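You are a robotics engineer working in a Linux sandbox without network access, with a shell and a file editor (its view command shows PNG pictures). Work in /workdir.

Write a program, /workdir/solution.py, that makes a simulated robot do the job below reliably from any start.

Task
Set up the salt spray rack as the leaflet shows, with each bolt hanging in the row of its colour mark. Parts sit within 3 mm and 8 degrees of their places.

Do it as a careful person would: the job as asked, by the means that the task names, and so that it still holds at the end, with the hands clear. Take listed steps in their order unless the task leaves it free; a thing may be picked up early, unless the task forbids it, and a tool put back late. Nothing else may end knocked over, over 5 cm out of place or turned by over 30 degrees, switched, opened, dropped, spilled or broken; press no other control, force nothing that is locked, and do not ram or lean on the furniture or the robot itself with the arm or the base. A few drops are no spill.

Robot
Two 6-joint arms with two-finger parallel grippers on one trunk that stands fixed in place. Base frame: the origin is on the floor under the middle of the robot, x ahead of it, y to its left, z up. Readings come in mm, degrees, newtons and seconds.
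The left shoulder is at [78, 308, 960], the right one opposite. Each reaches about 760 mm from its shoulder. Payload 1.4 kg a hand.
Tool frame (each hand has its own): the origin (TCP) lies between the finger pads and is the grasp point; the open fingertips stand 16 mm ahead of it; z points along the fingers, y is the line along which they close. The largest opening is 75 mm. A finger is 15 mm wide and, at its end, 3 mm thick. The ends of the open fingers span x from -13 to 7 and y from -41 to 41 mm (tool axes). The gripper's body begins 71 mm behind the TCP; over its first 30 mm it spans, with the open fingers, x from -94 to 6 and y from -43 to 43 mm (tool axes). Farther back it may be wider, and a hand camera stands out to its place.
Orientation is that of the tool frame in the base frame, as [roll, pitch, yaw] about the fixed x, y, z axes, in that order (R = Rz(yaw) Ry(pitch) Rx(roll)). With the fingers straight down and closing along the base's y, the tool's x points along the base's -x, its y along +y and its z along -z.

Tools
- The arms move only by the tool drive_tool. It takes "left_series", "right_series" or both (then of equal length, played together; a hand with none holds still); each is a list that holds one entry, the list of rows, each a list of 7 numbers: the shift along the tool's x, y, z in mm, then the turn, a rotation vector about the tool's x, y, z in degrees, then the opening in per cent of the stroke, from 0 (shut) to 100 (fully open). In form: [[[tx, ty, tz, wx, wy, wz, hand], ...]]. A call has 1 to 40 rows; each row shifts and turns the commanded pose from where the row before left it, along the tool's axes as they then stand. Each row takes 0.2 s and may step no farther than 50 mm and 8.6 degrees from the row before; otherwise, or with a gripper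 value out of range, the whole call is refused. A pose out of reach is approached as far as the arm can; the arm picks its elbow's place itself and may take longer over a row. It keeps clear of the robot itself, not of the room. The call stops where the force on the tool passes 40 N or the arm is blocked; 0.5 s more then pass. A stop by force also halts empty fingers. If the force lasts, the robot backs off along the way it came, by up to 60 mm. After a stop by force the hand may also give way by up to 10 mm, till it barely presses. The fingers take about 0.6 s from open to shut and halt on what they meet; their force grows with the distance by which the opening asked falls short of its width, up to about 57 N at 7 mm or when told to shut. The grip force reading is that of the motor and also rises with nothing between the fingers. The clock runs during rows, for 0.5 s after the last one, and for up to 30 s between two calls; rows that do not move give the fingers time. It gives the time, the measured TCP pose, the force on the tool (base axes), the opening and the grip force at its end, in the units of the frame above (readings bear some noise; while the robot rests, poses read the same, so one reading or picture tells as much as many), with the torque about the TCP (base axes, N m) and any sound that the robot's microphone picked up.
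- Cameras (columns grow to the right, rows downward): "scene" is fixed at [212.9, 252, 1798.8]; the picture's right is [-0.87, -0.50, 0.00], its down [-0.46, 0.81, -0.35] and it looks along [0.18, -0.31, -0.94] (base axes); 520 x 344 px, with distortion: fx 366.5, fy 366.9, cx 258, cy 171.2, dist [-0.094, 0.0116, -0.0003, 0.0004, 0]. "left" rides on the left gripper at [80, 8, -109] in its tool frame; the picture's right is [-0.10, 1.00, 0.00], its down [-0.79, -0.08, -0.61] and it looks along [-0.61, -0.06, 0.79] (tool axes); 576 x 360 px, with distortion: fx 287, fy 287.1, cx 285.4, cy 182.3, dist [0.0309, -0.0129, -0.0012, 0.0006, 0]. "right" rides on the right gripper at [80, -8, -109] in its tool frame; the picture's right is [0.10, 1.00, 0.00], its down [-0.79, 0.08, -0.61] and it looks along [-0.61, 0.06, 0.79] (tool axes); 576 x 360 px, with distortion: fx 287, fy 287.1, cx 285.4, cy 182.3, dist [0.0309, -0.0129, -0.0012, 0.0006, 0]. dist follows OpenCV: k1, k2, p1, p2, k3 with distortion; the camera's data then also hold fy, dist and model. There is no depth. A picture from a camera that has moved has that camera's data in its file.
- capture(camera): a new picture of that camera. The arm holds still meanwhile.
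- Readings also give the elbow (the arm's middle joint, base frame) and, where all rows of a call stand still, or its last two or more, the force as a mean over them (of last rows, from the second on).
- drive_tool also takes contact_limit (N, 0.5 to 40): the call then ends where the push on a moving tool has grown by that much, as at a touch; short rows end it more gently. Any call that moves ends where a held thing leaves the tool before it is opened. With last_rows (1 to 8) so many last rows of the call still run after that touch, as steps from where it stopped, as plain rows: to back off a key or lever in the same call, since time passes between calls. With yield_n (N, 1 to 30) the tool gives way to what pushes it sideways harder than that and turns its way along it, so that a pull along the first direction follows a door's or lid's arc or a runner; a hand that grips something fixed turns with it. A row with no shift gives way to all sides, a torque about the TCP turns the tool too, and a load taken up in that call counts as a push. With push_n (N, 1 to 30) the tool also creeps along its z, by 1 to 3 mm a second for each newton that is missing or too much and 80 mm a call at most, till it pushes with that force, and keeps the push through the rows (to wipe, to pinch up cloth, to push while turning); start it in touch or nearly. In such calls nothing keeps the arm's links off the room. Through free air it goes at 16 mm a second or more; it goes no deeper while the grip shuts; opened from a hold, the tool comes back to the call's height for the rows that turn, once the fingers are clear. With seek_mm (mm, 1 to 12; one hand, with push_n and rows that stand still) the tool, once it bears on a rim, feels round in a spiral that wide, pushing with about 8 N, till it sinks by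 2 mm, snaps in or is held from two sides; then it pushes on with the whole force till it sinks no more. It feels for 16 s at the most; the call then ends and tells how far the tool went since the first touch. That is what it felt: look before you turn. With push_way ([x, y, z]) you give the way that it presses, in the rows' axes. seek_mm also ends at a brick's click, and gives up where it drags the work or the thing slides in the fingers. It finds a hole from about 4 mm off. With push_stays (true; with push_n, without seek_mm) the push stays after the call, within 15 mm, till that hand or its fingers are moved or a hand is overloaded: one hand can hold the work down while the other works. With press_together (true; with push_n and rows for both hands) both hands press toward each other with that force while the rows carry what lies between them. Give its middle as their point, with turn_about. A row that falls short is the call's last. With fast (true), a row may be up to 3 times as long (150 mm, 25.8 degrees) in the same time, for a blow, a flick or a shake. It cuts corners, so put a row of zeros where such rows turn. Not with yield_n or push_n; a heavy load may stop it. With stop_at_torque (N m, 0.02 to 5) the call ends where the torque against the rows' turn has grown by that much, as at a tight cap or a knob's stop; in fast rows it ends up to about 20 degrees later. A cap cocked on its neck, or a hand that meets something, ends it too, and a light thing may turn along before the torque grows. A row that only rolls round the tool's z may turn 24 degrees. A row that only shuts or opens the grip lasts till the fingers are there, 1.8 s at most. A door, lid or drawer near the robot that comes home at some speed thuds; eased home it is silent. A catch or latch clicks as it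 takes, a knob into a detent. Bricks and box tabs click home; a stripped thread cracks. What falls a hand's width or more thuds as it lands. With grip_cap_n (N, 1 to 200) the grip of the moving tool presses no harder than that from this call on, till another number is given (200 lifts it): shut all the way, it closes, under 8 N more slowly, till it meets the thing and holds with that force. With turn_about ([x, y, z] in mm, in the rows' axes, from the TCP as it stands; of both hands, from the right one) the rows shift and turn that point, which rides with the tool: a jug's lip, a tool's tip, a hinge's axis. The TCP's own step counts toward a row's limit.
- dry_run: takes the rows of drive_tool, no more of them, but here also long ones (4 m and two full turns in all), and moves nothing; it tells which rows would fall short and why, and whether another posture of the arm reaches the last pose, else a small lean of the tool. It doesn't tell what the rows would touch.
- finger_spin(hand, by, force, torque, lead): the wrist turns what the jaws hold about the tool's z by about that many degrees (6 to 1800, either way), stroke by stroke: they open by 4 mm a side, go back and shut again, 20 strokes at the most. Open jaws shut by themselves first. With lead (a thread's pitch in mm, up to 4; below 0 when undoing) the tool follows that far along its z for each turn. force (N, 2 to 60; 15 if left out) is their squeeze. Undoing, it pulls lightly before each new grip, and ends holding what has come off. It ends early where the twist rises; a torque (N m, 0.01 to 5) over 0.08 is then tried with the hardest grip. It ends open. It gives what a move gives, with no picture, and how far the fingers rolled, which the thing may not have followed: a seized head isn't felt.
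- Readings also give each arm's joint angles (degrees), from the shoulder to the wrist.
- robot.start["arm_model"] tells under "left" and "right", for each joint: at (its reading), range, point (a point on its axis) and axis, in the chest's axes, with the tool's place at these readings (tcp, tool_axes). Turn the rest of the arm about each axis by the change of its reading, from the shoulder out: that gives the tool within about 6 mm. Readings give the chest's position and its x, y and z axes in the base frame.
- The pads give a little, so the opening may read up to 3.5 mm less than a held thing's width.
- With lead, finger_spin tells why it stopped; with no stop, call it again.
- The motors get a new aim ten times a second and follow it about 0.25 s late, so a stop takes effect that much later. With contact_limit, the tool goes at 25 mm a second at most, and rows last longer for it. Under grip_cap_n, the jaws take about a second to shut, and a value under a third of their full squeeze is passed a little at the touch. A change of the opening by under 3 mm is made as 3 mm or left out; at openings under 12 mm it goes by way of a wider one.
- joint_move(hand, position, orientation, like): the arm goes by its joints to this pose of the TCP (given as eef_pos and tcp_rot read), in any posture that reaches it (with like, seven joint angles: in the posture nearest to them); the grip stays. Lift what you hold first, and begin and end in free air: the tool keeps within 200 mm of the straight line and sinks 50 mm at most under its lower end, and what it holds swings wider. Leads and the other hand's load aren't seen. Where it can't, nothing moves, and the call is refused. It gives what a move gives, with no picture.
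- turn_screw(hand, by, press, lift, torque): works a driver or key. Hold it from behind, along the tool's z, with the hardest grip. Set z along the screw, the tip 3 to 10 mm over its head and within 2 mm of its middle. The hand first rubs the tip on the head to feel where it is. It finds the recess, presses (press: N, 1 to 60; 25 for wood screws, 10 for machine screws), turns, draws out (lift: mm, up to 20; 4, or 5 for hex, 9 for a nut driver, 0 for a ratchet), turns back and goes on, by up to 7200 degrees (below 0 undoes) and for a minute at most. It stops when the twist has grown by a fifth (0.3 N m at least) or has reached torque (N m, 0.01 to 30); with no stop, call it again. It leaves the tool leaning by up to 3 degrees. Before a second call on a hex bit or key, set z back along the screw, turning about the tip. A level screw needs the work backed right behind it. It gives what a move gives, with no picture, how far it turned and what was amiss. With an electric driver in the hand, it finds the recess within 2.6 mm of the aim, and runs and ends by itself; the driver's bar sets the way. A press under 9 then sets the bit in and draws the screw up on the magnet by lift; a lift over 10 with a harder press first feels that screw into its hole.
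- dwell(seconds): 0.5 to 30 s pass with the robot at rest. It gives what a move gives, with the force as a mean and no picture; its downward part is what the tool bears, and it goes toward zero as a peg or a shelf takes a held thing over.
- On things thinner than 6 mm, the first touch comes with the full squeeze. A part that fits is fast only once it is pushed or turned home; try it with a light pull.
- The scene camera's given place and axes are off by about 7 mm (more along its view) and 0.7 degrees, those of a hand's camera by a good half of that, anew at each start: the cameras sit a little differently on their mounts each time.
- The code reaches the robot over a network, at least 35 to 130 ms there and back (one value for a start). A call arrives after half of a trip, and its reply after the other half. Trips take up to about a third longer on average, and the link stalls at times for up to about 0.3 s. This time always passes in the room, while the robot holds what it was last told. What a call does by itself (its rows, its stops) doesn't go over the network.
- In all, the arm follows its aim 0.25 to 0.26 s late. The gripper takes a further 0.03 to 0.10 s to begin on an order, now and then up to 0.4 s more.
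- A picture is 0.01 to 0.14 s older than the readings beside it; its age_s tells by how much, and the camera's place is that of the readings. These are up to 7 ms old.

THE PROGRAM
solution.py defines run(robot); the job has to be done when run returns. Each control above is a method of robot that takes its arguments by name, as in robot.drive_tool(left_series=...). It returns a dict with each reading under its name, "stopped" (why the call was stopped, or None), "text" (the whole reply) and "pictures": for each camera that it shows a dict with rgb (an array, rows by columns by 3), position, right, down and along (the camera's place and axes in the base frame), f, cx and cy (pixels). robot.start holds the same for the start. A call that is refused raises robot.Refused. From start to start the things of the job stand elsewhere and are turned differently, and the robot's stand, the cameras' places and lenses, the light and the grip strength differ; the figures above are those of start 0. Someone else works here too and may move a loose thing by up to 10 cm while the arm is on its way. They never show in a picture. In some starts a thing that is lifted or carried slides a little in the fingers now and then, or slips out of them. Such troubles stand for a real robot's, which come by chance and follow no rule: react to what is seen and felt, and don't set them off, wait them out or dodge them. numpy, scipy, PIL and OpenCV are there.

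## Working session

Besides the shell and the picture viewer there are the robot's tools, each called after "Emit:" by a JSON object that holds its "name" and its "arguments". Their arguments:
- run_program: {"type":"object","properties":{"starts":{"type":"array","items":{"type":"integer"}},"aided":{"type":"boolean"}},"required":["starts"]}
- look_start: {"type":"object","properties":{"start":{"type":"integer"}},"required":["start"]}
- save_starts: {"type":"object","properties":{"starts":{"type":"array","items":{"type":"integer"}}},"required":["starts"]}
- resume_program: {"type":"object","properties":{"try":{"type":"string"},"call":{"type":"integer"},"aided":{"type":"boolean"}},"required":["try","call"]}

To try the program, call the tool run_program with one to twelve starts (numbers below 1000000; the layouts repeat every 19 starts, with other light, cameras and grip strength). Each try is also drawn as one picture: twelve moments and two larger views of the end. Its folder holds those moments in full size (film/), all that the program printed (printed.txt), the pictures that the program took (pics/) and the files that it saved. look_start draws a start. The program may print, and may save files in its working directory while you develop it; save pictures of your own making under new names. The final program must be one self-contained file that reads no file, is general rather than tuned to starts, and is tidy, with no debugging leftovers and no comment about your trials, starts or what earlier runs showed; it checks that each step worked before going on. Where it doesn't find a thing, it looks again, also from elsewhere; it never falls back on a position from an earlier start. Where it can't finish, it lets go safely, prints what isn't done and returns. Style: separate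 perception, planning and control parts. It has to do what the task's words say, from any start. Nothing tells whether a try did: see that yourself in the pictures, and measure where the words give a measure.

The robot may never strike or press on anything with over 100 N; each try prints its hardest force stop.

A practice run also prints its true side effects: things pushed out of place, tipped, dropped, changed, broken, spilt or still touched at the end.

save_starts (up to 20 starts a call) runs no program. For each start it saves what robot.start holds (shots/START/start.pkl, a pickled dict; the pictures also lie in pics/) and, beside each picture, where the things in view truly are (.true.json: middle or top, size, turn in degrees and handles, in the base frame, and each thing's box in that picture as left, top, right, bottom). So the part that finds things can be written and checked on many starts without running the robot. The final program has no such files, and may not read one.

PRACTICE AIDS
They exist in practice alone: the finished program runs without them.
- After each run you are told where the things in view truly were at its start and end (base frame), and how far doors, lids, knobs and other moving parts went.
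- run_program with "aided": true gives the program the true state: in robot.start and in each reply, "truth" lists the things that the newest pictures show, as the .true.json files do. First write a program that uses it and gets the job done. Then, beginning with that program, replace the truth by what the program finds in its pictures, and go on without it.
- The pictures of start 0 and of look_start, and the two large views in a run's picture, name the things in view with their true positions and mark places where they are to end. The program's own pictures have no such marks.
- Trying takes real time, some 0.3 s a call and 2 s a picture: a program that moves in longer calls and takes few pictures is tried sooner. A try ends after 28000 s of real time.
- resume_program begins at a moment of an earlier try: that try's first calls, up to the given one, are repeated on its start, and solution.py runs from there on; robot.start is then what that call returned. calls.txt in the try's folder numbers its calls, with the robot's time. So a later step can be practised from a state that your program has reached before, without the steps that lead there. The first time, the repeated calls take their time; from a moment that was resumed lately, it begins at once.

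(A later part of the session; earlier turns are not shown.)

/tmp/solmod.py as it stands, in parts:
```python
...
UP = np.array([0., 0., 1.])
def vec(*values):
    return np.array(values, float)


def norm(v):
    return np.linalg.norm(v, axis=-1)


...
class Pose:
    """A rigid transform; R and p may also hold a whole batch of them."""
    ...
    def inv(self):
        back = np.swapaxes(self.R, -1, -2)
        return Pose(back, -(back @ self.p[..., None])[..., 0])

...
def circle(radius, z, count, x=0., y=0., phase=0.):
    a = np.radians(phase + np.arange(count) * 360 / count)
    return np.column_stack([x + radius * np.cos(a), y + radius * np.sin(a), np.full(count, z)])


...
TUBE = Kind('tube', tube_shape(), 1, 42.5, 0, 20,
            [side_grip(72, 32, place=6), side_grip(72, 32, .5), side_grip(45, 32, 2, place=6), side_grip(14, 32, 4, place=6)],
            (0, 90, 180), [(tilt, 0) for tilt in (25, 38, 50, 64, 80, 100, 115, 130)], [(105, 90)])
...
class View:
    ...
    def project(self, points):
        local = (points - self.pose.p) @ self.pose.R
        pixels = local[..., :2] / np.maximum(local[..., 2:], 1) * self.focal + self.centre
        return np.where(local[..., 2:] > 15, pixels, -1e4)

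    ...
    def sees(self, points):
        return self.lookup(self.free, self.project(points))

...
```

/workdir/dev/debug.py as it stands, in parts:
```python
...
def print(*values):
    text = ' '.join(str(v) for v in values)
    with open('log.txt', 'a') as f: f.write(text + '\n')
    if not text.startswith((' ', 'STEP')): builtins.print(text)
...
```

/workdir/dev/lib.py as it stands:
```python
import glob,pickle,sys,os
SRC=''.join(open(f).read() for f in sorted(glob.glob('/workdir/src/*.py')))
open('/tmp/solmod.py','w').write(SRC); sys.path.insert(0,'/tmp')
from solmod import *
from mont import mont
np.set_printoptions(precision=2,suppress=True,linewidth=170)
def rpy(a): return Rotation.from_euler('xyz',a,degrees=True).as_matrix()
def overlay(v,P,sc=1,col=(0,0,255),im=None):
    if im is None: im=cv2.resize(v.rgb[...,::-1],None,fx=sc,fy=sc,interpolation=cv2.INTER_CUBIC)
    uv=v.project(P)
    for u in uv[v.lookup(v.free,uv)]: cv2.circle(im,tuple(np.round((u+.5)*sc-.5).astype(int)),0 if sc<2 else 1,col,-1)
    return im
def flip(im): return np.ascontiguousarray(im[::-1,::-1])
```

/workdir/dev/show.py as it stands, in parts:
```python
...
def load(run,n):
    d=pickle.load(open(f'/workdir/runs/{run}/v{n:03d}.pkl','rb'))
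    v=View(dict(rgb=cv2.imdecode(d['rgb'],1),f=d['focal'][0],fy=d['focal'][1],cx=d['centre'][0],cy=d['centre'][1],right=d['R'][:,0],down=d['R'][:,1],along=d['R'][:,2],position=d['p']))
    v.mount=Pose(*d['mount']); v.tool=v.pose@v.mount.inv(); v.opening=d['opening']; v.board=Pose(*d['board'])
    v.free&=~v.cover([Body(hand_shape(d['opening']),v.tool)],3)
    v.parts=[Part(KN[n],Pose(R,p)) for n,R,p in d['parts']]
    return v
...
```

```bash
cd /workdir; cat src/b_hand.py; cat src/f_plan.py; cat src/f_task.py
```

```text
# ======================================================================================
# The robot's build
# ======================================================================================

FINGER_TIP = 15.5
FULL_OPENING = 75.
UPPER_ARM, FOREARM, FOREARM_DROP, WRIST, HAND, HAND_ASIDE = 264., 245., 60., 74., 166.3, 44.


def finger_back(z):
    return -7.5 - .84 * (FINGER_TIP - z)


def finger_section(z, opening):
    """Corners of a finger's cross section at z (tool frame): front outer, front inner, back inner, back outer."""
    outer = opening / 2 + np.interp(-z, [-FINGER_TIP, 11.1, 52.8], [2.6, 7.3, 24.5])
    inner = opening / 2 + .037 * (FINGER_TIP - z)
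    return np.array([(5.8, outer, z), (5.8, inner, z), (finger_back(z), inner, z), (finger_back(z), outer, z)])


def hand_shape(opening):
    """The fingers and the body of a gripper, in its tool frame."""
    shape = Shape(2.5)
    for side in (-1, 1):
        tip, neck, heel, root = (finger_section(z, opening) * [1, side, 1] for z in (FINGER_TIP, -11.1, -52.8, -66))
        for lower, upper in ((tip, neck), (neck, heel), (heel, root)):
            shape.solid(np.vstack([lower, upper]))
        shape.line(tip[0], neck[0]).line(neck[0], heel[0]).line(tip[2], heel[2]).line(tip[0], tip[1])
    half = max(opening / 2 + 25, 43)
    return shape.solid([(x, y, z) for x in (-94, 6) for y in (-half, half) for z in (-62, -100)])


def probe_groups():
    """Points on the shut left hand, in groups by the gap that they should keep, and how they move as it opens."""
    def finger(levels):
        return np.vstack([np.linspace(section[a], section[b], 2 + int(norm(section[a] - section[b]) / 12))
                          for section in (finger_section(z, 0) for z in levels) for a, b in ((0, 3), (1, 2))])

    def group(jaw, fixed=np.zeros((0, 3))):
        shifts = np.repeat([(0, .5, 0), (0, -.5, 0), (0, 0, 0)], [len(jaw), len(jaw), len(fixed)], axis=0)
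        return np.vstack([jaw, jaw * [1, -1, 1], fixed]), shifts

    rails = np.linspace((-94, 25, -62), (6, 25, -62), 7)
    body = [(x, y, -62) for x in np.linspace(-94, 6, 7) for y in np.linspace(-43, 43, 5)]
    body += [(x, y, z) for x in (-94, 6) for y in np.linspace(-43, 43, 5) for z in (-80, -100)]
    motor = np.vstack([circle(32, z, 8, -HAND_ASIDE) for z in (-120, -150, -180)])
    cube = np.array([(x, y, z) for x in (-14, 0, 14) for y in (-14, 0, 14) for z in (-26, 1)])
    camera = cube @ rot([0, -37.6, 0]).T + (80, 8, -109)
    stick = np.linspace((0, 4, -114), (70, 8, -114), 5)
    return [group(finger((FINGER_TIP, 10, 4))), group(finger((-3, -11, -20, -30, -41, -53))),
            group(rails, np.vstack([body, motor, camera, stick]))]


def hand_probes(opening, side, groups=(0, 1, 2)):
    """Points for clearance checks (tool frame) at an opening or at each of many: fingertips, fingers, the rest."""
    points, shifts = (np.vstack([PROBES[group][k] for group in groups]) * [1, side, 1] for k in range(2))
    return points + np.multiply.outer(opening, shifts)


PROBES = probe_groups()
PLATFORM = Shape().box(-70, 162.5, -441, 441, 815, 859)
JOINT_LOW = vec(-148, -88, 2, -88, 2, -118)
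JOINT_HIGH = vec(173, 118, 175, 88, 178, 118)
FINGERS_DOWN = np.diag([-1., 1., -1.])


def tool_turn(heading, tilt=0., bank=0.):
    """Tool orientation: fingers down, banked sideways, tilted ahead, turned to a heading."""
    angles = np.stack(np.broadcast_arrays(bank, -np.asarray(tilt), heading), -1)
    turns = Rotation.from_euler('xyz', angles.reshape(-1, 3), degrees=True).as_matrix()
    return turns.reshape(angles.shape + (3,)) @ FINGERS_DOWN


class Kinematics:
    """Closed-form kinematics of one arm; side is 1 for the left and -1 for the right."""

    def __init__(self, side):
        self.side = side
        self.foot = vec(60, 300 * side, 960)

    def links(self, joints):
        """The tool's pose, and the places of the elbow and the wrist."""
        q = np.radians(np.moveaxis(np.asarray(joints, float), -1, 0))[..., None]
        out = np.cos(q[0]) * vec(1, 0, 0) - self.side * np.sin(q[0]) * vec(0, 1, 0)
        rise = np.pi / 2 - q[1] - q[2]
        elbow = self.foot + out * (20 + UPPER_ARM * np.sin(q[1])) + UP * UPPER_ARM * np.cos(q[1])
        wrist = (elbow + out * (FOREARM * np.cos(rise) - FOREARM_DROP * np.sin(rise))
                 + UP * (FOREARM * np.sin(rise) + FOREARM_DROP * np.cos(rise)))
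        pitch, swing = np.pi / 2 - q[3] + rise, self.side * (q[4] - np.pi / 2)
        down = np.sin(pitch) * out - np.cos(pitch) * UP
        z = np.cos(swing) * down + np.sin(swing) * np.cross(UP, out)
        back = -np.cos(pitch) * out - np.sin(pitch) * UP
        x = np.cos(q[5]) * back - self.side * np.sin(q[5]) * np.cross(z, back)
        tool = Pose(np.stack([x, np.cross(z, x), z], -1), wrist + WRIST * down + HAND * z + HAND_ASIDE * x)
        return tool, elbow, wrist

    def forward(self, joints):
        return self.links(joints)[0]

    def inverse(self, tool):
        """Joint angles for a pose (or a batch); NaN where it is out of reach."""
        x, z = tool.R[..., 0], tool.R[..., 2]
        centre = tool.p - HAND_ASIDE * x - HAND * z - self.foot
        out = unit(centre * [1, 1, 0])
        swing = np.arcsin(np.clip((z * np.cross(UP, out)).sum(-1), -1, 1))
        pitch = np.arctan2((z * out).sum(-1), -z[..., 2])
        u = norm(centre[..., :2]) - WRIST * np.sin(pitch) - 20
        v = centre[..., 2] + WRIST * np.cos(pitch)
        span = np.hypot(u, v)
        with np.errstate(invalid='ignore'):
            lift = np.arctan2(v, u) + np.arccos(
                (span ** 2 + UPPER_ARM ** 2 - FOREARM ** 2 - FOREARM_DROP ** 2) / (2 * span * UPPER_ARM))
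        rise = (np.arctan2(v - UPPER_ARM * np.sin(lift), u - UPPER_ARM * np.cos(lift))
                - np.arctan2(FOREARM_DROP, FOREARM))
        back = -np.cos(pitch)[..., None] * out - np.sin(pitch)[..., None] * UP
        roll = np.arctan2((x * np.cross(z, back)).sum(-1), (x * back).sum(-1))
        return np.degrees(np.stack([
            -self.side * np.arctan2(out[..., 1], out[..., 0]), np.pi / 2 - lift, lift - rise,
            np.pi / 2 - pitch + rise, np.pi / 2 + self.side * swing, -self.side * roll], -1))

    def headroom(self, joints):
        """How far the hand's camera is from the axis of the upper arm."""
        tool, elbow, wrist = self.links(joints)
        shoulder = self.foot + 20 * unit((wrist - self.foot) * [1, 1, 0])
        camera, along = tool(vec(88, 8 * self.side, -119)) - shoulder, unit(elbow - shoulder)
        return norm(camera - along * np.clip((camera * along).sum(-1, keepdims=True), 0, UPPER_ARM))

    def jacobian(self, joints):
        """Twist of the tool for a degree of each joint."""
        here, there = self.forward(joints), self.forward(joints + .01 * np.eye(6))
        return np.hstack([there.p - here.p, turn_of(there.R @ here.R.T)]).T / .01

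    @staticmethod
    def slack(joints):
        """Degrees to the nearest joint limit or to a stretched elbow; negative beyond."""
        low = np.maximum(JOINT_LOW, [-100, -40, 22, -88, 25, -118])
        high = np.minimum(JOINT_HIGH, [100, 118, 160, 88, 155, 118])
        return np.nan_to_num(np.minimum(joints - low, high - joints).min(-1), nan=-99)


# ======================================================================================
# Planning: clearance and routes
# ======================================================================================

CROWDED = 1000.
CEILING, HEADROOM = 850., 75.
GAPS = (((2, .5), (4, 1.5), (8, 2)), ((2, 2), (6, 5), (12, 8)), ((6, 5), (12, 11), (22, 20)))


def crowding(relief, tool, opening, side):
    """A cost for hand poses: nothing in free space, a little near things, CROWDED in collision."""
    cost = np.zeros(len(tool.p))
    for group, levels in enumerate(GAPS):
        open_ = np.flatnonzero(cost < CROWDED)
        placed = tool[open_](hand_probes(opening[open_] if np.ndim(opening) else opening, side, [group]))
        for (aside, below), price in zip(levels[::-1], (1., 4., CROWDED)):
            near = (relief.gap(placed, aside) < below).any(1)
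            open_, placed = open_[near], placed[near]
            cost[open_] += price
    return cost


def arm_is_clear(relief, kinematics, joints, headroom=HEADROOM):
    """Whether wrist and forearm keep well clear at these joint angles, and the camera of the upper arm."""
    tool, elbow, wrist = kinematics.links(joints)
    housing = tool(vec(-HAND_ASIDE, 0, -HAND))
    out = unit((wrist - kinematics.foot) * [1, 1, 0])
    points = np.stack([housing, housing + 45 * out, wrist, (wrist + housing) / 2 + 45 * out, (wrist + elbow) / 2], -2)
    return (relief.gap(points, 44) > 45).all(-1) & (kinematics.headroom(joints) > headroom)


def joint_line(a, b, step):
    return np.linspace(a, b, 2 + int(np.abs(b - a).max() / step))


def plan_route(relief, tracker, start, goal, opening, load=None):
    """Joint waypoints from start to goal that keep clear and travel above the loose things."""
    kinematics = tracker.kinematics
    outline = np.vstack([hand_probes(opening, kinematics.side)[::3]] + ([] if load is None else [load]))
    headroom = min(HEADROOM, kinematics.headroom(start), kinematics.headroom(goal)) - 4

    def price(a, b):
        joints = joint_line(a, b, 1.5)
        tool = tracker.pose(joints)
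        points = tool(outline)
        cost = crowding(relief, tool, opening, kinematics.side)
        cost += CROWDED * ~arm_is_clear(relief, kinematics, joints, headroom)
        if load is not None:
            held = tool(load)
            cost += CROWDED * (relief.gap(held, 2) < 1).any(1) + 4 * (relief.gap(held, 12) < 12).any(1)
        travel = np.diff(points, axis=0)
        low = np.clip((CEILING - points[1:, :, 2]) / 20, 0, 2)
        return (norm(travel).max(1).sum() / 100 + (low * norm(travel[..., :2])).max(1).sum() / 15
                + cost[1:-1].sum() * (1 if cost[1:-1].max(initial=0) >= CROWDED else .3))

    def stops(joints):
        pose = tracker.pose(joints)
        inward = unit((kinematics.foot - pose.p) * [1, 1, 0])
        shifts = [rise * UP + back * inward for rise in (30, 65, 100, 140) for back in (0, .8 * rise)]
        found = tracker.readings(pose.shifted(np.array(shifts)))
        return [(joints, 0.)] + [(q, price(joints, q)) for q in found[kinematics.slack(found) > 1]]

    best = (price(start, goal), [start, goal])
    if best[0] > 1 + norm(tracker.pose(start).p - tracker.pose(goal).p) / 70:
        pairs = sorted(((ca + cb, a, b) for a, ca in stops(start) for b, cb in stops(goal)), key=lambda pair: pair[0])
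        for ends, a, b in pairs:
            if ends + 1 < best[0]:
                middle = (a + b) / 2
                high = vec(middle[0], 10, 80, 65, 90, middle[5])
                best = min(best, (ends + price(a, b), [start, a, b, goal]), key=lambda option: option[0])
                if best[0] >= CROWDED / 20:
                    best = min(best, (ends + price(a, high) + price(high, b), [start, a, high, b, goal]),
                               key=lambda option: option[0])
    return best[1] if best[0] < CROWDED else None


# ======================================================================================
# Planning: where to look from
# ======================================================================================

def plan_views(world, tracker, sample, targets, limit, rng, near=330.):
    """Joint readings from which a hand's camera sees the targets, each from three sides if it can.

    sample is any view of that camera, posed in the tool frame."""
    relief, side = world.relief(), tracker.kinematics.side
    count = 5000
    places = targets[rng.integers(len(targets), size=count)] * [1, 1, 0] + rng.uniform((-260, -170, 870), (40, 170, 990), (count, 3))
    outward = places - tracker.kinematics.foot
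    tools = Pose(tool_turn(np.degrees(np.arctan2(outward[:, 1], outward[:, 0])) + rng.uniform(-80, 80, count),
                           rng.uniform(-20, 35, count)), places)
    joints = tracker.readings(tools)
    good = (tracker.kinematics.slack(joints) > 6) & (places[:, 1] * side > -150)
    tools, joints = tools[good], joints[good]
    outline = tools(hand_probes(FULL_OPENING, side)[::3])
    good = ((relief.gap(outline, 44) > 30) & (outline[..., 2] > CEILING + 10)).all(1) & arm_is_clear(relief, tracker.kinematics, joints)
    tools, joints = tools[good][:700], joints[good][:700]
    eyes, back = tools(sample.pose.p), tools.inv()
    landmarks = np.vstack([body.pose(body.shape.points[::6]) for body in world.fixtures[1:]])
    anchored = np.clip(sample.sees(back(landmarks)).sum(1) / 35, 0, 1) ** 2
    rays = eyes[:, None] - targets
    worth = sample.sees(back(targets)) * np.minimum(near / norm(rays), 1) ** 2 * anchored[:, None]
    for aside in circle(22, 0, 4):
        worth *= .5 + .5 * sample.sees(back(targets + aside))
    for distance in (16, 32, 55, 90):
        worth *= relief.gap(targets + unit(rays) * distance) > 0
    need, chosen = np.ones(len(targets)), []
    while len(joints) and len(chosen) < limit:
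        gain = worth @ need
        best = gain.argmax()
        if gain[best] < .035 * len(targets) * (len(chosen) > 2):
            break
        chosen.append(joints[best])
        need = need * (1 - .55 * worth[best])
        worth = worth * np.where(worth[best] > .3, np.clip(angle(rays, rays[best]) / 25, 0, 1), 1)
    tour = [tracker.joints]
    while chosen:
        tour.append(chosen.pop(int(np.argmin([norm(q - tour[-1]) for q in chosen]))))
    return tour[1:]


# ======================================================================================
# Planning: how to grip a part and where to set it down on its way
# ======================================================================================

STAND_OFF = 38.
PICK_PLAY, RELEASE_PLAY = 13., 7.
GIVE, ELBOW_BEND = 3., 42.
HOP_COST = 14.
BANKS, YAWS = (0, -9, 9), (0, -12, 12, -24, 24)


def ease(relief, tracker, tools, openings, rise):
    """The cost of working at these tool poses, coming along the fingers and going up by rise, and the poses,
    each lifted by up to GIVE where that takes the fingertips off the ground."""
    kinematics, side = tracker.kinematics, tracker.kinematics.side
    near = (tools.axis[:, 2] < -.2) & (norm(tools.p - kinematics.foot) < 760)
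    lift, openings = np.zeros(len(near)), np.minimum(openings + np.zeros(len(near)), FULL_OPENING)
    lift[near] = np.maximum(1 - relief.gap(tools[near](hand_probes(openings[near], side, [0])), 2).min(1), 0)
    cost = np.where(near & (lift < GIVE), lift, CROWDED)
    tools = tools.shifted(lift[:, None] * UP)
    for back, up, share in ((0, 0, 1), (0, rise, .3), (STAND_OFF, 0, .3), (14, 0, .3), (0, rise / 2, .3)):
        index = np.flatnonzero(cost < CROWDED)
        if len(index):
            poses = tools[index].shifted(up * UP - back * tools.axis[index])
            joints = tracker.readings(poses)
            slack = np.where(joints[:, 2] > ELBOW_BEND, kinematics.slack(joints), -1)
            cost[index[slack < 2]] = CROWDED
            index, poses, joints, slack = (values[slack >= 2] for values in (index, poses, joints, slack))
            tight = crowding(relief, poses, openings[index], side) + CROWDED * ~arm_is_clear(relief, kinematics, joints)
            awkward = (np.maximum(14 - slack, 0) / 6 + np.maximum(72 - joints[:, 2], 0) / 9
                       + abs(joints[:, 4] - 90) / 60 + abs(joints[:, 5]) / 150)
            cost[index] += np.where(tight >= CROWDED, CROWDED, share * (tight + awkward))
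    return cost, tools


def hold_options(relief, trackers, kind, pose, rise, plays, banks=(0,), yaws=(0,)):
    """For each arm and each hold of a part at this pose: the least cost, and the tool's pose, opening and skew that have it.

    plays: how much wider than the part the fingers may open; banks, yaws: by how much they may be turned (about
    the tool's x and the vertical) as they come, to square the part as they shut."""
    square, point, count = pose @ kind.alike[:, None] @ kind.holds, vec(0, 0, 11), len(kind.costs)
    play, bank, yaw = (values.reshape(-1, 1, 1) for values in np.meshgrid(plays, banks, yaws))
    turns = rot(yaw[:, 0] * UP)[:, None, None] @ square.R @ rot(bank[:, 0] * vec(1, 0, 0))[:, None, None]
    tools = Pose(turns.reshape(-1, 3, 3), (square(point) - turns @ point).reshape(-1, 3))
    skew, widths = np.hypot(bank, yaw), np.tile(kind.widths, (len(square.p), 1))
    openings, skews = (widths + play + .4 * skew).ravel(), (skew + 0 * widths).ravel()
    extra = (2.5 * (plays[0] - play) + 4 * (skew > 0) + skew * np.where((skew <= 12) | (widths < 40), .25, CROWDED)).ravel()
    found = []
    for tracker in trackers:
        cost, lifted = ease(relief, tracker, tools, openings, rise)
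        least = (cost + extra).reshape(-1, count).argmin(0) * count + np.arange(count)
        found.append(((cost + extra)[least] + kind.costs, lifted.R[least], lifted.p[least], openings[least], skews[least]))
    costs, turns, places, openings, skews = joined(found)
    return costs, Pose(turns, places), openings, skews


def way_out(relief, part):
    """How far a part has to be lifted to come clear of what surrounds it."""
    return max(0., 15 - relief.gap(part.pose(part.kind.skin), 4).min())


def is_berthed(relief, part):
    """Whether a part sits in a hole, on a pin or on pegs, where it can't turn."""
    return part.kind is DECK or relief.gap(part.pose(part.kind.skin)).min() < -5


def clear_spots(world, relief, foot, count):
    """Level places with much room around them, within easy reach."""
    places = world.board(grid(-190, 150, -560, 560, 0, 10).reshape(-1, 3))
    places[:, 2] = -relief.gap(places)
    level = np.all([abs(relief.gap(places + aside)) < 1 for aside in (*circle(42, 0, 8), *circle(20, 0, 4))], 0)
    room = sum(np.clip(relief.gap(places, margin) / 20 + 1, 0, 1) for margin in (44, 60, 80, 110))
    merit = np.where(level & (relief.gap(places, 44) > -1) & (abs(places[:, 2] - TABLE_Z - 6) < 8),
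                     room - abs(norm((places - foot)[:, :2]) - 380) / 70, -np.inf)
    spots = []
    while len(spots) < count and merit.max() > -2:
        spots.append(places[merit.argmax()])
        merit[norm(places - spots[-1]) < 90] = -np.inf
    return spots


def set_down(kind, turn, spot):
    """The pose of a part that touches the ground with its middle over a spot."""
    return Pose(turn, spot - turn @ kind.middle * [1, 1, 0] - (kind.skin @ turn.T)[:, 2].min() * UP)


def stations(world, relief, part, foot):
    """Where a part can be set down for a new grip, as (cost, site)."""
    kind, found = part.kind, []
    spins = (0, 30) if kind.period == 60 else (0,)
    if kind in (BOLT, POST):
        holes = [hole for hole in BLOCK_HOLES if relief.gap(world.board(vec(*hole, BLOCK_Z + 1)), 22) > 0]
        found += [(0, Site(world.block, Pose(attitude(spin), (*hole, BOARD_Z)), BLOCK_Z - BOARD_Z, 8))
                  for hole in holes for spin in spins]
    tilt = angle(part.pose.axis, UP)
    ways = [(6, poise, poise) for poise in kind.poises if poise % 180]
    ways += [(3 + (lean - poise) / 6, lean, poise) for lean, poise in kind.falls if lean < tilt]
    for spot in clear_spots(world, relief, foot, 0 if kind is DECK else 2):
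        if kind is not POST:
            found += [(25 if kind is BOLT else 0, Site(FLOOR, set_down(kind, attitude(spin), spot))) for spin in spins]
        found += [(price, Site(FLOOR, set_down(kind, attitude(heading, lean, 30), spot),
                               lands=set_down(kind, attitude(heading, poise, 30), spot)))
                  for price, lean, poise in ways for heading in range(0, 360, 45)]
    return found


def drop_places(world, relief, part, foot):
    """Where a part can be let go on the ground just as it is held, as (cost, site)."""
    return [(60, Site(FLOOR, set_down(part.kind, part.pose.R, spot))) for spot in clear_spots(world, relief, foot, 3)]


class Hop:
    """One carry of a part: which tracker's arm does it, with what opening, the tool's pose in the part's frame
    as the fingers come (take) and when they have squared it (hold), the width held, and where to."""

    def __init__(self, cost, part, tracker, opening, take, hold, width, site):
        self.cost, self.part, self.tracker, self.site = cost, part, tracker, site
        self.opening, self.take, self.hold, self.width = opening, take, hold, width


def plan_hop(world, trackers, part, goal, whim):
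    """The first carry on the cheapest way that brings the part to its goal (to any free place if that is None).

    whim(count) gives extra costs that vary the choice of grip."""
    kind, relief = part.kind, world.relief(part)

    def put_costs(site):
        return hold_options(relief, trackers, kind, site.pose.shifted(site.slide * UP),
                            site.depth + 10 - site.slide, [RELEASE_PLAY])[0]

    def take_costs(site):
        return hold_options(relief, trackers, kind, site.lands or site.pose, site.depth + 15, [PICK_PLAY])[0]

    take, tools, openings, skews = hold_options(
        relief, trackers, kind, part.pose, way_out(relief, part), [PICK_PLAY, PICK_PLAY - 5],
        *(() if is_berthed(relief, part) else (BANKS, YAWS)))
    take, rough = take + whim(len(take)), 3 * np.maximum(skews - 12, 0)
    sites, onward = [goal], [put_costs(goal) if goal else np.full(len(take), CROWDED)]
    if take.min() < CROWDED and (take + rough + onward[0]).min() > 2 * HOP_COST:
        takers, putters = (costs.reshape(len(trackers), -1).min(1) for costs in (take, onward[0]))
        handed_over = goal and putters[takers.argmin()] >= CROWDED
        foot = vec(20, 0, 0) if handed_over else trackers[takers.argmin()].kinematics.foot
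        stops = [stop for stop in stations(world, relief, part, foot)
                 if goal or norm(stop[1].pose(kind.middle) - part.middle) > 60]
        puts = np.reshape([put_costs(site) + price + HOP_COST for price, site in stops], (len(stops), len(take)))
        takes = np.reshape([take_costs(site) for _, site in stops], puts.shape)
        rest = (takes + (onward[0] if goal else 0)).min(1)
        links = np.array([(row + puts).min(1) for row in takes]).reshape(len(stops), len(stops))
        for _ in range(3):
            rest = np.minimum(rest, (links + rest).min(1, initial=np.inf))
        sites += [site for _, site in stops]
        onward += list(puts + rest[:, None])
    total = take + np.array([costs + rough * bool(site and site.depth) for site, costs in zip(sites, onward)])
    site, choice = np.unravel_index(total.argmin(), total.shape)
    if total.min() >= CROWDED:
        return None
    arm, index = divmod(choice, len(kind.costs))
    chosen, holds = part.pose.inv() @ tools[choice], kind.alike @ kind.holds[index]
    print('  hop', round(total.min(), 1), 'take', round(take[choice], 1), 'direct', round(total[0].min(), 1), 'arm', trackers[arm].kinematics.side, 'width', round(kind.widths[index], 1), 'at', kind.holds[index](vec(-1.5, 0, 11))[2].round(), 'tilt', round(angle(tools[choice].axis, -UP)), 'skew', round(norm(turn_of(holds.R @ chosen.R.T)).min()), 'goal' if site == 0 else (sites[site].pose.p.round(), sites[site].pose.axis))  # DEBUG
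    return Hop(total.min(), part, trackers[arm], openings[choice], chosen,
               holds[norm(turn_of(holds.R @ chosen.R.T)).argmin()], kind.widths[index], sites[site])


def plan_put(relief, tracker, held, opening, site):
    """The cost of setting the held part down at a site, and the turn about its axis that suits the arm best."""
    seats = site.pose @ held.kind.alike
    cost, _ = ease(relief, tracker, seats.shifted(site.slide * UP) @ held.pose.inv(),
                   opening + RELEASE_PLAY, site.depth + 10 - site.slide)
    return cost.min(), held.kind.alike[cost.argmin()]


def release_height(relief, tool, opening, side):
    """How far above this pose the tool has to stay for its fingers to open freely."""
    fingers = np.vstack(hand_probes(vec(opening, opening + RELEASE_PLAY), side, (0, 1)))
    return np.clip(1 - relief.gap(tool(fingers)).min(), 0, 10)


def roomy_opening(relief, tool, least, side):
    """An opening of least or more that brings the fingers no nearer to anything, here and on their way out."""
    poses = tool.shifted(-np.outer((0, 12, 24), tool.axis))
    openings = np.minimum(least + vec(0, 4, 8), FULL_OPENING)
    costs = [crowding(relief, poses, opening, side).sum() for opening in openings]
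    return max(opening for opening, cost in zip(openings, costs) if opening == openings[0] or cost <= min(costs[0], 20))
```

```bash
cd /workdir/dev; cat > x8.py <<'EOF'
from show import *
import glob,re
prof=[]
for run in ['020_start131','020_start132','020_start126','020_start118','020_start114','020_start121']:
    ns=sorted(int(f[-7:-4]) for f in glob.glob(f'/workdir/runs/{run}/v*.pkl'))[-14:]
    for n in ns:
        v=load(run,n)
        for p in v.parts:
            if p.kind is TUBE and norm(p.pose.p-v.board(vec(28,-98,757)))<4 and norm(p.middle-v.pose.p)<260:
                pose=v.board@Pose(None,(28,-98,757))
                eye=pose.inv()(v.pose.p)
                arc=circle(16,0,48,phase=np.degrees(np.arctan2(eye[1],eye[0])))[np.arange(-4,5)]
                zs=np.arange(12,88,.25)
                pts=pose(arc+zs[:,None,None]*UP)
                lev=cv2.remap(v.rgb[...,0].astype(np.float32),v.project(pts).astype(np.float32),None,cv2.INTER_CUBIC).mean(1)
                ok=v.sees(pts).all(1)
                d=np.minimum(lev[:-20],lev[20:])-lev[10:-10]
                pk=[(zs[10+i],round(float(d[i]))) for i in range(1,len(d)-1) if d[i]>5 and d[i]>=d[i-1] and d[i]>d[i+1] and ok[10+i]]
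                print(run,n,round(norm(p.middle-v.pose.p)),[(float(a),b) for a,b in pk])
EOF
python3 x8.py
```

```text
020_start131 95 186 [(20.75, 23), (29.75, 26), (38.75, 31), (47.75, 35), (56.75, 35), (65.75, 34), (74.75, 33)]
020_start131 99 213 [(29.75, 12), (38.75, 13), (48.0, 15), (57.0, 22), (66.0, 23), (75.0, 23)]
020_start131 100 236 [(29.0, 11), (38.25, 14), (47.5, 16), (56.25, 18), (65.25, 22), (74.5, 19)]
020_start132 112 202 [(29.0, 10), (38.25, 19), (47.25, 18), (56.25, 17), (65.25, 17), (74.25, 19)]
020_start132 116 229 [(46.75, 7), (55.75, 7), (65.25, 11), (74.5, 13)]
020_start132 117 243 [(46.75, 6), (56.0, 7), (65.25, 8), (74.25, 7)]
020_start132 121 166 []
020_start126 91 182 [(20.25, 15), (29.25, 24), (38.25, 28), (47.5, 26), (56.5, 29), (65.5, 33), (74.5, 36)]
020_start126 95 197 [(47.25, 24), (56.25, 22), (65.5, 23), (74.5, 32)]
020_start126 96 217 [(38.0, 18), (47.25, 21), (56.0, 25), (65.25, 27), (74.25, 29)]
020_start126 98 259 [(20.25, 13), (29.5, 14), (38.5, 13), (47.5, 20), (56.5, 22), (65.5, 21), (74.5, 27)]
020_start118 84 200 [(29.5, 18), (38.25, 16), (47.75, 14), (56.75, 21), (65.75, 32), (74.75, 34)]
020_start118 85 117 []
020_start118 86 93 []
020_start118 87 102 []
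020_start118 88 205 [(38.75, 24), (47.75, 31), (56.75, 27), (65.75, 41), (74.75, 30)]
020_start118 89 227 [(30.0, 13), (38.75, 17), (47.75, 20), (56.5, 22), (65.75, 31), (74.75, 29)]
020_start114 118 173 [(21.0, 51), (30.0, 53), (39.0, 60), (48.0, 60), (57.0, 59), (66.0, 62), (74.75, 62)]
020_start114 122 209 [(39.75, 26), (48.5, 22), (57.5, 21), (66.5, 31), (75.25, 38)]
020_start114 123 224 [(30.25, 26), (39.5, 28), (48.25, 23), (57.25, 31), (66.25, 37), (75.25, 36)]
020_start114 127 258 []
020_start121 165 188 [(30.75, 7), (39.75, 9), (48.75, 12), (57.5, 13), (66.75, 13), (75.75, 15)]
020_start121 169 226 []
020_start121 170 243 []
020_start121 173 234 []
```

```bash
cd /workdir; python3 - <<'EOF'
import glob,re,collections,numpy as np
# release checks and audits per kind
rel=collections.defaultdict(list); aud=collections.defaultdict(list)
for f in sorted(glob.glob('runs/01[4569]*/log.txt')+glob.glob('runs/020*/log.txt')):
    L=open(f).read().split('\n')
    for i,l in enumerate(L):
        if l.startswith('    placed') and L[i-1].startswith('    refit'):
            w=L[i-1].split(); rel[w[1]].append((float(w[2]),int(w[3]),f[5:-8]))
    # final audit: last block of refits
    j=max(i for i,l in enumerate(L) if l.startswith('    look'))
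    for l in L[j:]:
        if l.startswith('    refit'):
            w=l.split(); aud[w[1]].append((float(w[2]),int(w[3]),f[5:-8]))
for name,d in (('release',rel),('final audit',aud)):
    print(name)
    for k,v in d.items():
        t=np.array([a[0] for a in v]); print(' ',k,len(v),np.percentile(t,[0,5,25,50,75]).round(2),'vis',np.percentile([a[1] for a in v],[0,5,50]),sorted(v)[:4])
EOF
```

```text
release
  nut 84 [0.35 0.52 0.6  0.64 0.72] vis [27.   55.15 70.5 ] [(0.35, 71, '014_start98'), (0.39, 49, '014_start105'), (0.49, 77, '016_start113'), (0.51, 80, '020_start131')]
  post 151 [0.37 0.44 0.5  0.54 0.61] vis [63. 66. 73.] [(0.37, 76, '015_start103'), (0.38, 73, '016_start102'), (0.38, 77, '020_start121'), (0.39, 68, '016_start102')]
  deck 40 [0.54 0.55 0.6  0.62 0.64] vis [241.  243.9 278.5] [(0.54, 254, '016_start99'), (0.55, 247, '014_start108'), (0.55, 257, '020_start118'), (0.56, 266, '020_start126')]
  bolt 247 [0.39 0.46 0.57 0.62 0.66] vis [16.  29.5 58. ] [(0.39, 59, '019_start124'), (0.42, 55, '016_start113'), (0.43, 51, '015_start113'), (0.43, 53, '015_start110')]
  tube 44 [0.37 0.53 0.64 0.72 0.77] vis [46.  47.6 81. ] [(0.37, 55, '016_start109'), (0.42, 46, '020_start130'), (0.53, 47, '019_start130'), (0.53, 62, '020_start130')]
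  funnel 36 [0.35 0.66 0.74 0.76 0.81] vis [ 52.    85.75 103.  ] [(0.35, 52, '020_start130'), (0.65, 102, '015_start104'), (0.66, 103, '019_start130'), (0.67, 98, '019_start128')]
final audit
  nut 71 [0.5  0.53 0.58 0.65 0.69] vis [139. 200. 219.] [(0.5, 240, '016_start106'), (0.5, 279, '014_start105'), (0.52, 227, '016_start109'), (0.53, 219, '019_start130')]
  deck 36 [0.56 0.6  0.64 0.66 0.67] vis [532.   822.25 943.5 ] [(0.56, 1063, '014_start101'), (0.58, 950, '015_start104'), (0.61, 914, '019_start130'), (0.61, 927, '015_start103')]
  bolt 246 [0.03 0.12 0.55 0.61 0.65] vis [ 35.    88.75 181.5 ] [(0.03, 35, '019_start114'), (0.08, 53, '019_start114'), (0.08, 91, '019_start121'), (0.08, 291, '016_start102')]
  tube 38 [0.21 0.58 0.62 0.65 0.68] vis [ 70.    86.85 137.  ] [(0.21, 165, '020_start130'), (0.55, 112, '019_start122'), (0.58, 87, '015_start104'), (0.6, 107, '016_start113')]
  funnel 30 [0.06 0.6  0.67 0.7  0.73] vis [ 87.   96.8 189.5] [(0.06, 158, '020_start130'), (0.57, 150, '014_start101'), (0.63, 120, '019_start130'), (0.64, 144, '019_start114')]
```

```bash
cd /workdir; python3 - <<'EOF'
import glob,re,collections,numpy as np
for f in sorted(glob.glob('runs/01[4569]*/log.txt')+glob.glob('runs/020*/log.txt')):
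    L=open(f).read().split('\n')
    i=0; first=True
    while i<len(L):
        if L[i].startswith('    refit') and L[i-1].startswith('    look') and L[i-2].startswith('    look'):
            j=i
            while L[j].startswith('    refit'): j+=1
            blk=[(l.split()[1][:2],float(l.split()[2]),int(l.split()[3])) for l in L[i:j]]
            if not first and any(.15<b[1]<.45 for b in blk): print(f[5:-8],L[i-1].split()[1],' '.join(f'{a}{b:.2f}/{c}'.replace('0.','.') for a,b,c in blk if b>.15 and b<.45), '|', len(blk), 'END' if j>len(L)-4 else '')
            first=False
            i=j
        i+=1
EOF
```

```text
014_start101 17 nu.19/121 bo.18/68 | 18 
014_start101 22 bo.16/100 | 12 
014_start101 33 nu.22/133 bo.16/99 bo.17/125 bo.24/30 bo.23/74 | 18 
014_start101 118 bo.39/80 | 11 END
014_start105 17 nu.24/36 nu.22/42 | 5 
014_start105 22 nu.28/30 nu.26/22 | 4 
014_start105 54 nu.21/383 | 15 
014_start107 51 de.43/1624 | 5 
014_start98 22 bo.19/71 bo.16/36 bo.22/100 | 17 
014_start98 35 nu.29/55 nu.30/72 | 8 
014_start98 42 nu.33/74 nu.32/35 | 8 
014_start98 63 nu.22/258 nu.29/57 | 4 
015_start104 17 bo.18/90 bo.16/102 | 19 
015_start104 67 bo.16/190 | 13 
015_start112 17 nu.20/73 nu.21/75 | 5 
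015_start112 22 nu.19/142 nu.23/169 | 7 
015_start113 17 bo.18/63 bo.18/201 bo.16/275 | 12 
015_start113 22 bo.17/106 bo.25/138 | 15 
015_start97 17 nu.19/186 nu.19/197 tu.25/177 | 7 
015_start97 22 nu.16/136 | 5 
016_start102 17 bo.19/125 bo.17/123 | 13 
016_start102 22 bo.28/45 bo.25/47 bo.28/51 bo.16/286 | 13 
016_start102 78 bo.41/257 bo.20/359 bo.16/417 bo.17/410 | 21 
016_start102 83 bo.36/37 bo.28/38 bo.30/43 bo.24/49 bo.36/42 bo.18/184 | 14 
016_start102 88 bo.17/89 bo.21/164 bo.19/221 | 10 
016_start102 104 bo.17/283 bo.20/207 bo.19/289 bo.19/242 bo.18/267 | 21 
016_start102 109 bo.24/30 | 7 
016_start102 114 bo.21/31 bo.21/36 bo.19/103 | 10 
016_start102 130 bo.40/206 bo.21/305 bo.22/307 bo.21/380 bo.24/339 bo.16/456 bo.16/315 | 21 
016_start102 135 bo.27/30 bo.27/75 bo.26/47 bo.29/81 bo.25/64 bo.25/134 | 14 
016_start102 140 bo.32/59 bo.27/62 bo.27/70 bo.24/77 bo.23/87 bo.16/123 | 14 
016_start102 183 bo.20/267 bo.18/196 bo.22/35 bo.21/87 | 16 
016_start102 188 bo.16/242 bo.32/21 bo.19/121 bo.26/71 bo.16/237 bo.18/175 bo.16/213 | 14 
016_start102 204 bo.20/336 bo.19/283 bo.19/251 bo.18/297 bo.18/342 bo.16/334 bo.16/232 | 20 
016_start102 209 bo.29/101 bo.36/37 bo.27/96 | 9 
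016_start102 214 bo.33/68 bo.30/33 bo.32/42 bo.37/40 bo.33/66 bo.16/222 | 12 
016_start102 230 bo.22/320 bo.18/287 bo.22/323 bo.22/318 | 20 
016_start102 235 bo.23/116 bo.39/41 bo.26/116 | 10 
016_start102 240 bo.22/138 bo.18/47 bo.26/135 | 9 
016_start102 256 bo.18/261 bo.17/268 bo.18/311 bo.20/241 bo.17/252 bo.16/265 bo.16/258 | 20 
016_start102 266 bo.23/106 bo.26/35 bo.25/41 bo.28/71 bo.25/104 | 13 
016_start102 282 bo.22/277 bo.18/274 bo.16/268 bo.18/317 bo.23/279 | 20 
016_start102 287 bo.24/95 bo.32/46 bo.32/73 bo.28/51 bo.26/95 | 12 
016_start109 17 bo.21/51 bo.19/82 bo.16/121 bo.19/169 | 16 
016_start109 22 bo.19/51 bo.16/207 bo.21/217 bo.19/224 bo.18/173 | 15 
016_start97 18 nu.25/50 | 6 
019_start114 106 bo.16/246 | 13 
019_start114 122 bo.22/350 | 16 
019_start114 148 bo.21/269 bo.16/201 | 17 
019_start114 153 bo.41/22 | 1 
019_start114 158 bo.19/110 bo.19/134 | 6 
019_start114 174 bo.19/384 bo.16/234 | 17 
019_start114 184 bo.42/38 | 1 
019_start114 190 bo.16/287 bo.17/284 bo.17/110 bo.16/101 bo.16/69 | 17 
019_start117 34 nu.18/327 nu.23/33 | 4 
019_start117 40 nu.26/72 | 4 
019_start121 17 bo.21/41 bo.16/45 bo.28/43 bo.16/51 bo.20/112 | 16 
019_start121 22 bo.26/43 bo.18/48 bo.18/45 bo.24/47 bo.25/53 bo.17/107 | 16 
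019_start121 80 bo.21/304 bo.18/262 bo.19/290 bo.18/382 bo.21/318 | 21 
019_start121 85 nu.43/104 bo.29/39 bo.33/38 bo.29/48 bo.24/46 bo.36/53 | 16 
019_start121 90 bo.23/36 bo.17/45 bo.18/83 bo.17/222 | 11 
019_start121 106 bo.17/303 bo.17/230 bo.17/387 bo.16/261 bo.16/308 | 21 
019_start121 111 bo.37/57 bo.32/64 bo.29/78 bo.29/81 bo.26/91 bo.17/117 | 13 
019_start121 116 bo.17/218 | 8 
019_start121 132 bo.21/321 bo.20/289 bo.16/379 bo.19/360 bo.16/456 bo.17/247 | 21 
019_start121 137 bo.36/35 bo.31/39 bo.17/144 | 11 
019_start121 142 bo.31/27 bo.21/46 bo.33/34 bo.29/84 bo.25/37 | 14 
019_start121 158 bo.17/255 bo.20/350 bo.18/300 bo.17/351 bo.16/369 | 21 
019_start121 163 bo.33/33 bo.36/32 bo.31/40 bo.28/37 bo.35/41 | 14 
019_start121 184 bo.20/229 bo.19/260 bo.21/252 bo.16/280 bo.19/253 bo.16/247 | 21 
019_start121 189 bo.36/70 bo.28/62 bo.30/74 bo.27/87 bo.20/69 | 13 
019_start128 17 bo.42/305 nu.21/149 nu.21/147 bo.20/82 bo.18/85 bo.26/49 bo.16/36 bo.22/95 | 18 
019_start129 17 bo.19/44 bo.22/47 bo.18/58 bo.21/169 | 14 
019_start129 22 bo.18/92 bo.21/106 | 12 
019_start129 65 de.21/902 bo.32/93 bo.25/148 bo.20/32 bo.18/29 | 16 
019_start129 102 bo.17/263 bo.18/349 bo.18/256 | 19 
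019_start130 142 tu.19/387 tu.18/47 | 4 
020_start114 17 nu.21/137 nu.20/134 bo.18/145 bo.16/132 bo.24/120 bo.19/128 | 19 
020_start114 22 bo.23/50 bo.21/52 bo.18/197 | 12 
020_start114 82 bo.22/310 bo.19/279 bo.21/410 bo.22/359 bo.18/523 bo.17/325 bo.18/310 | 21 
020_start121 17 bo.20/130 bo.16/127 | 13 
020_start121 22 bo.19/83 bo.21/196 | 14 
020_start121 79 bo.18/355 bo.17/227 bo.17/354 bo.17/300 bo.20/359 bo.16/201 bo.16/205 | 21 
020_start121 84 bo.19/135 | 8 
020_start121 105 bo.19/302 bo.17/239 bo.17/365 bo.16/332 | 21 
020_start121 133 bo.23/83 bo.18/72 bo.19/108 bo.18/97 | 11 
020_start125 74 bo.24/153 | 4 
020_start125 86 bo.24/142 bo.17/232 bo.35/176 bo.29/90 bo.25/85 bo.21/80 bo.16/88 bo.22/77 | 15 
020_start125 102 bo.18/352 bo.18/347 bo.21/220 bo.18/440 bo.20/354 bo.16/479 | 20 
020_start130 132 tu.21/165 | 11 END
020_start131 17 nu.18/155 nu.17/187 | 6 
```

```bash
cd /workdir; awk '/look 58 /{f=1} /look 72 /{f=0} f' runs/019_start129/log.txt | cut -c1-170; echo ......; awk '/look 44 /{f=1} /look 53 /{f=0} f' runs/014_start107/log.txt | cut -c1-170
```

```text
    look 58 l t 318.0 0.55 510 [-0.78  0.    0.26 -0.06  0.1   0.  ]
    arrive [ 3.19 -1.4  -3.14  0.36 -0.2   0.02]
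    refit deck 0.67 341 [ 0.07  0.07 -0.16  0.17 -0.01  0.05]
    at grip [0.36 0.81 0.31] [-0.01 -0.11  0.18]
    gripped 49.6 53.8
    look 59 l t 322.9 0.55 100 [ 0.08  0.25 -0.08 -0.03 -0.01  0.04]
    inspect  0.62 0.63 301 301 0.0 [ 0.05 -0.2   0.01  0.57 -0.07 -0.  ] [ 0.04 -0.2   0.03  0.57 -0.07  0.  ]
    reach [-0.57  0.26  5.06 -0.02 -0.29  0.1 ]
    look 60 l t 324.4 0.56 108 [ 0.85 -0.02 -0.74 -0.08 -0.14  0.02]
    inspect  0.65 0.65 301 301 0.0 [-0.08  0.02  0.    0.04  0.07  0.  ] [-0.1   0.02  0.03  0.05  0.08  0.  ]
the deck: a move was stopped: stopped in row 4 (left hand): the held thing left the tool; the commanded pose is now the measured one
STEP the deck (0, 47.0, 824.0) try 2
    look 61 l t 332.9 0.58 265 [-0.1   0.72  0.01  0.12 -0.11 -0.03]
    look 62 l t 335.5 0.59 300 [-0.37 -0.49  0.17 -0.2   0.03  0.01]
    look 63 l t 338.8 0.56 1013 [-0.31 -0.01  0.22  0.03  0.09  0.1 ]
    look 64 l t 340.6 0.54 747 [-0.92 -0.1   0.23  0.01  0.33  0.05]
    look 65 l t 343.3 0.56 554 [ 0.45 -0.13  0.3  -0.05  0.    0.04]
    refit post 0.7 333 [ 0.02  0.02  0.18 -0.28 -0.23  0.  ]
    refit post 0.71 177 [-0.01 -0.01 -0.   -0.27  0.12 -0.  ]
    refit deck 0.21 902 [-0.71  0.49  1.    0.28  0.42 -0.35]
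    refit bolt 0.08 269 [ 1.57 -1.53  0.44  1.61  0.52  4.62]
    refit bolt 0.1 250 [ -2.1   -0.57   1.01  -0.05  -1.11 -36.92]
    refit bolt 0.15 164 [  0.24  -0.12  -0.23  -0.37   0.25 -32.5 ]
    refit bolt 0.14 203 [-0.48 -0.19  0.79  0.68  0.45 -3.81]
    refit bolt 0.32 93 [ 0.82 -1.04  0.5   0.91 -0.28 21.47]
    refit bolt 0.25 148 [ -5.3   -0.88   1.2    1.26   0.95 -17.82]
    refit bolt 0.1 35 [ 1.15 -0.11  0.26  0.2   1.25 -3.58]
    refit bolt 0.12 33 [ 0.12 -0.01  0.03  0.16  0.05 -7.11]
    refit bolt 0.2 32 [-0.81  0.05 -0.16  0.05 -0.75 11.53]
    refit bolt 0.12 32 [ 0.04 -0.22  0.18  0.45  0.46  5.74]
    refit bolt 0.15 30 [ 0.42 -0.04  0.12  0.34  0.35 -3.55]
    refit bolt 0.18 29 [-0.34  0.09 -0.2   0.41  0.17  2.53]
    refit deck 0.74 1521 [ 3.89 -0.21 -0.25 -0.06 -0.06  0.13]
  found deck None [409.88 232.79 763.75] [-0.  0.  1.]
  examine [ 184. -172.] False None 0.0 0 None
  examine [ 264. -160.] False None 0.0 0 None
  examine [ 380. -128.] False None 0.0 0 None
  examine [ 388. -176.] False None 0.0 0 None
  examine [316. 108.] False None 0.0 0 None
  examine [240. -84.] False None 0.0 0 None
  examine [ 396. -220.] False None 0.0 0 None
  examine [ 216. -240.] False None 0.0 0 None
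  examine [ 500. -280.] False None 0.0 0 None
  examine [ 484. -252.] False None 0.0 0 None
  examine [ 148. -280.] False None 0.0 0 None
  examine [ 464. -188.] False None 0.0 0 None
  examine [ 388. -516.] False None 0.0 0 None
  examine [ 184. -172.] True None 0.0 0 None
  examine [ 264. -160.] True None 0.0 0 None
  examine [ 380. -128.] True None 0.0 0 None
STEP the deck (0, 47.0, 824.0) try 3
  hop 1.8 take 1.0 direct 1.8 arm 1 width 50 at 17.0 tilt 5 skew 0 goal
    look 66 l t 361.4 0.55 512 [-0.53  0.   -0.06 -0.03  0.08  0.02]
    arrive [ 3.55  0.81 -0.33 -0.19 -0.39  0.48]
    refit deck 0.65 340 [ 0.07  0.16 -0.16 -0.1   0.13  0.  ]
    at grip [ 1.7  -0.83  2.29] [-0.09 -0.06 -0.08]
    at grip [-2.38 -0.74 -1.12] [-0.11  0.53 -0.19]
    gripped 49.6 54.3
    look 67 l t 368.4 0.56 110 [-0.39  0.28 -0.08  0.02  0.07 -0.05]
    inspect  0.64 0.64 302 302 0.1 [-0.78  0.11  0.06 -0.04 -0.27  0.14] [-0.82  0.1   0.12 -0.05 -0.29  0.13]
    reach [-0.88 -0.48  4.54 -0.12  0.01 -0.11]
    look 68 l t 369.9 0.55 118 [ 0.28 -0.51 -0.34 -0.12 -0.02 -0.06]
    inspect  0.65 0.65 302 302 0.1 [-0.06  0.01  0.05 -0.    0.03 -0.04] [-0.1  -0.01  0.1  -0.    0.03 -0.04]
    look 69 l t 375.0 0.58 402 [-0.15  0.63 -1.36  0.3   0.1  -0.05]
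    inspect  0.59 0.59 302 302 0.1 [-0.03 -0.01 -0.02 -0.03 -0.01  0.04] [-0.01 -0.07 -0.07 -0.11 -0.02  0.03]
    refit base 0.77 228 [-0.06  0.13 -0.02  0.    0.01  0.  ]
    hover 0.0 [-1.11  1.11 20.27  0.57  0.22 -0.26]
    lower 2 [0.4  2.48 1.81 0.34 0.19 0.44] [-3.1, 2.2, 1.2]
    lower -2 [ 1.9   1.   -0.36 -0.09 -0.1   0.08] [1.1, -0.5, 1.4]
    look 70 l t 381.3 0.52 794 [-0.32 -0.59  0.46  0.01 -0.17  0.05]
    refit deck 0.62 337 [ 0.3   0.26 -0.16  0.01 -0.03  0.13]
    placed [0.43 0.14]
STEP a zinc bolt (34, 92.0, 781.7) try 1
  hop 1.2 take 0.4 direct 1.2 arm -1 width 24.0 at 55.0 tilt 20 skew 0 goal
  hop 1.9 take 1.1 direct 1.9 arm -1 width 24.0 at 55.0 tilt 20 skew 0 goal
    look 71 r t 392.6 0.72 56 [ 0.63 -0.13  0.86  0.01 -0.11 -0.04]
    arrive [ 0.47  4.02 -0.66  0.3   0.17  0.35]
    refit bolt 0.61 91 [ 0.43  0.27  0.05  0.12 -0.62 -1.73]
    at grip [ 1.09  1.6  -1.34] [-0.02  0.11  0.19]
    gripped 23.4 53.9
......
    look 44 l t 255.5 0.54 470 [-0.28 -0.32  0.62 -0.01  0.01 -0.01]
    refit deck 0.65 345 [ 0.06  0.12 -0.08 -0.15 -0.   -0.15]
    at grip [ 0.05 -0.65 -0.08] [ 0.16 -0.07 -0.18]
    gripped 49.6 58.7
    look 45 l t 260.8 0.56 93 [-0.08  0.01  0.21 -0.05  0.05  0.03]
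    inspect  0.63 0.63 299 0.0 [ 0.06  0.09 -0.03 -0.2   0.03  0.07] [ 0.06  0.09 -0.02 -0.2   0.03  0.07]
    reach [ 6.21 -0.72  8.85 -0.32 -1.81  0.04]
    reach [ 2.22 -0.28  1.8  -0.13 -0.68  0.05]
    look 46 l t 263.6 0.53 100 [-0.45  0.13 -0.95 -0.02  0.12  0.06]
    inspect  0.62 0.62 299 0.0 [ 0.03  0.   -0.01 -0.    0.05 -0.  ] [ 0.03  0.   -0.02 -0.    0.05 -0.  ]
the deck: a move was stopped: stopped in row 6 (left hand): the held thing left the tool; the commanded pose is now the measured one
STEP the deck (0, 47.0, 824.0) try 2
    look 47 l t 272.1 0.6 278 [-0.79 -0.16  0.13 -0.03  0.07 -0.12]
    look 48 l t 274.4 0.59 234 [-1.21  0.37 -0.06  0.3   0.15 -0.05]
    look 49 l t 277.4 0.58 409 [-1.7   0.82 -1.08  0.08  0.19 -0.03]
    look 50 l t 280.2 0.6 825 [ 0.55 -0.72  0.15 -0.09 -0.1   0.07]
    look 51 l t 282.4 0.6 455 [-0.16 -0.08  0.42  0.04  0.06  0.11]
    refit post 0.71 118 [-0.15  0.05 -0.17 -0.25  0.17 -0.01]
    refit post 0.71 265 [ 0.08 -0.13  0.11 -0.11 -0.26  0.03]
    refit post 0.67 231 [-0.15 -0.24 -0.16 -0.37  0.4  -0.05]
    refit deck 0.15 1180 [ 2.17 -1.29 -0.19  0.02 -1.22 -0.56]
    refit deck 0.43 1624 [-0.89 -5.   -0.53 -1.6  -0.24 -0.77]
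  found deck None [579.09 240.11 763.47] [-0.    0.03  1.  ]
STEP the deck (0, 47.0, 824.0) try 3
  hop 4.1 take 2.4 direct 4.1 arm 1 width 50 at 17.0 tilt 30 skew 0 goal
    look 52 l t 287.9 0.41 473 [-0.38  1.2   0.62 -0.09  0.06  0.15]
    refit deck 0.65 346 [-0.73 -1.76  0.14  1.36  0.35  0.97]
    at grip [ 0.24  0.42 -0.15] [-0.21  0.14  0.07]
    gripped 49.6 58.6
```

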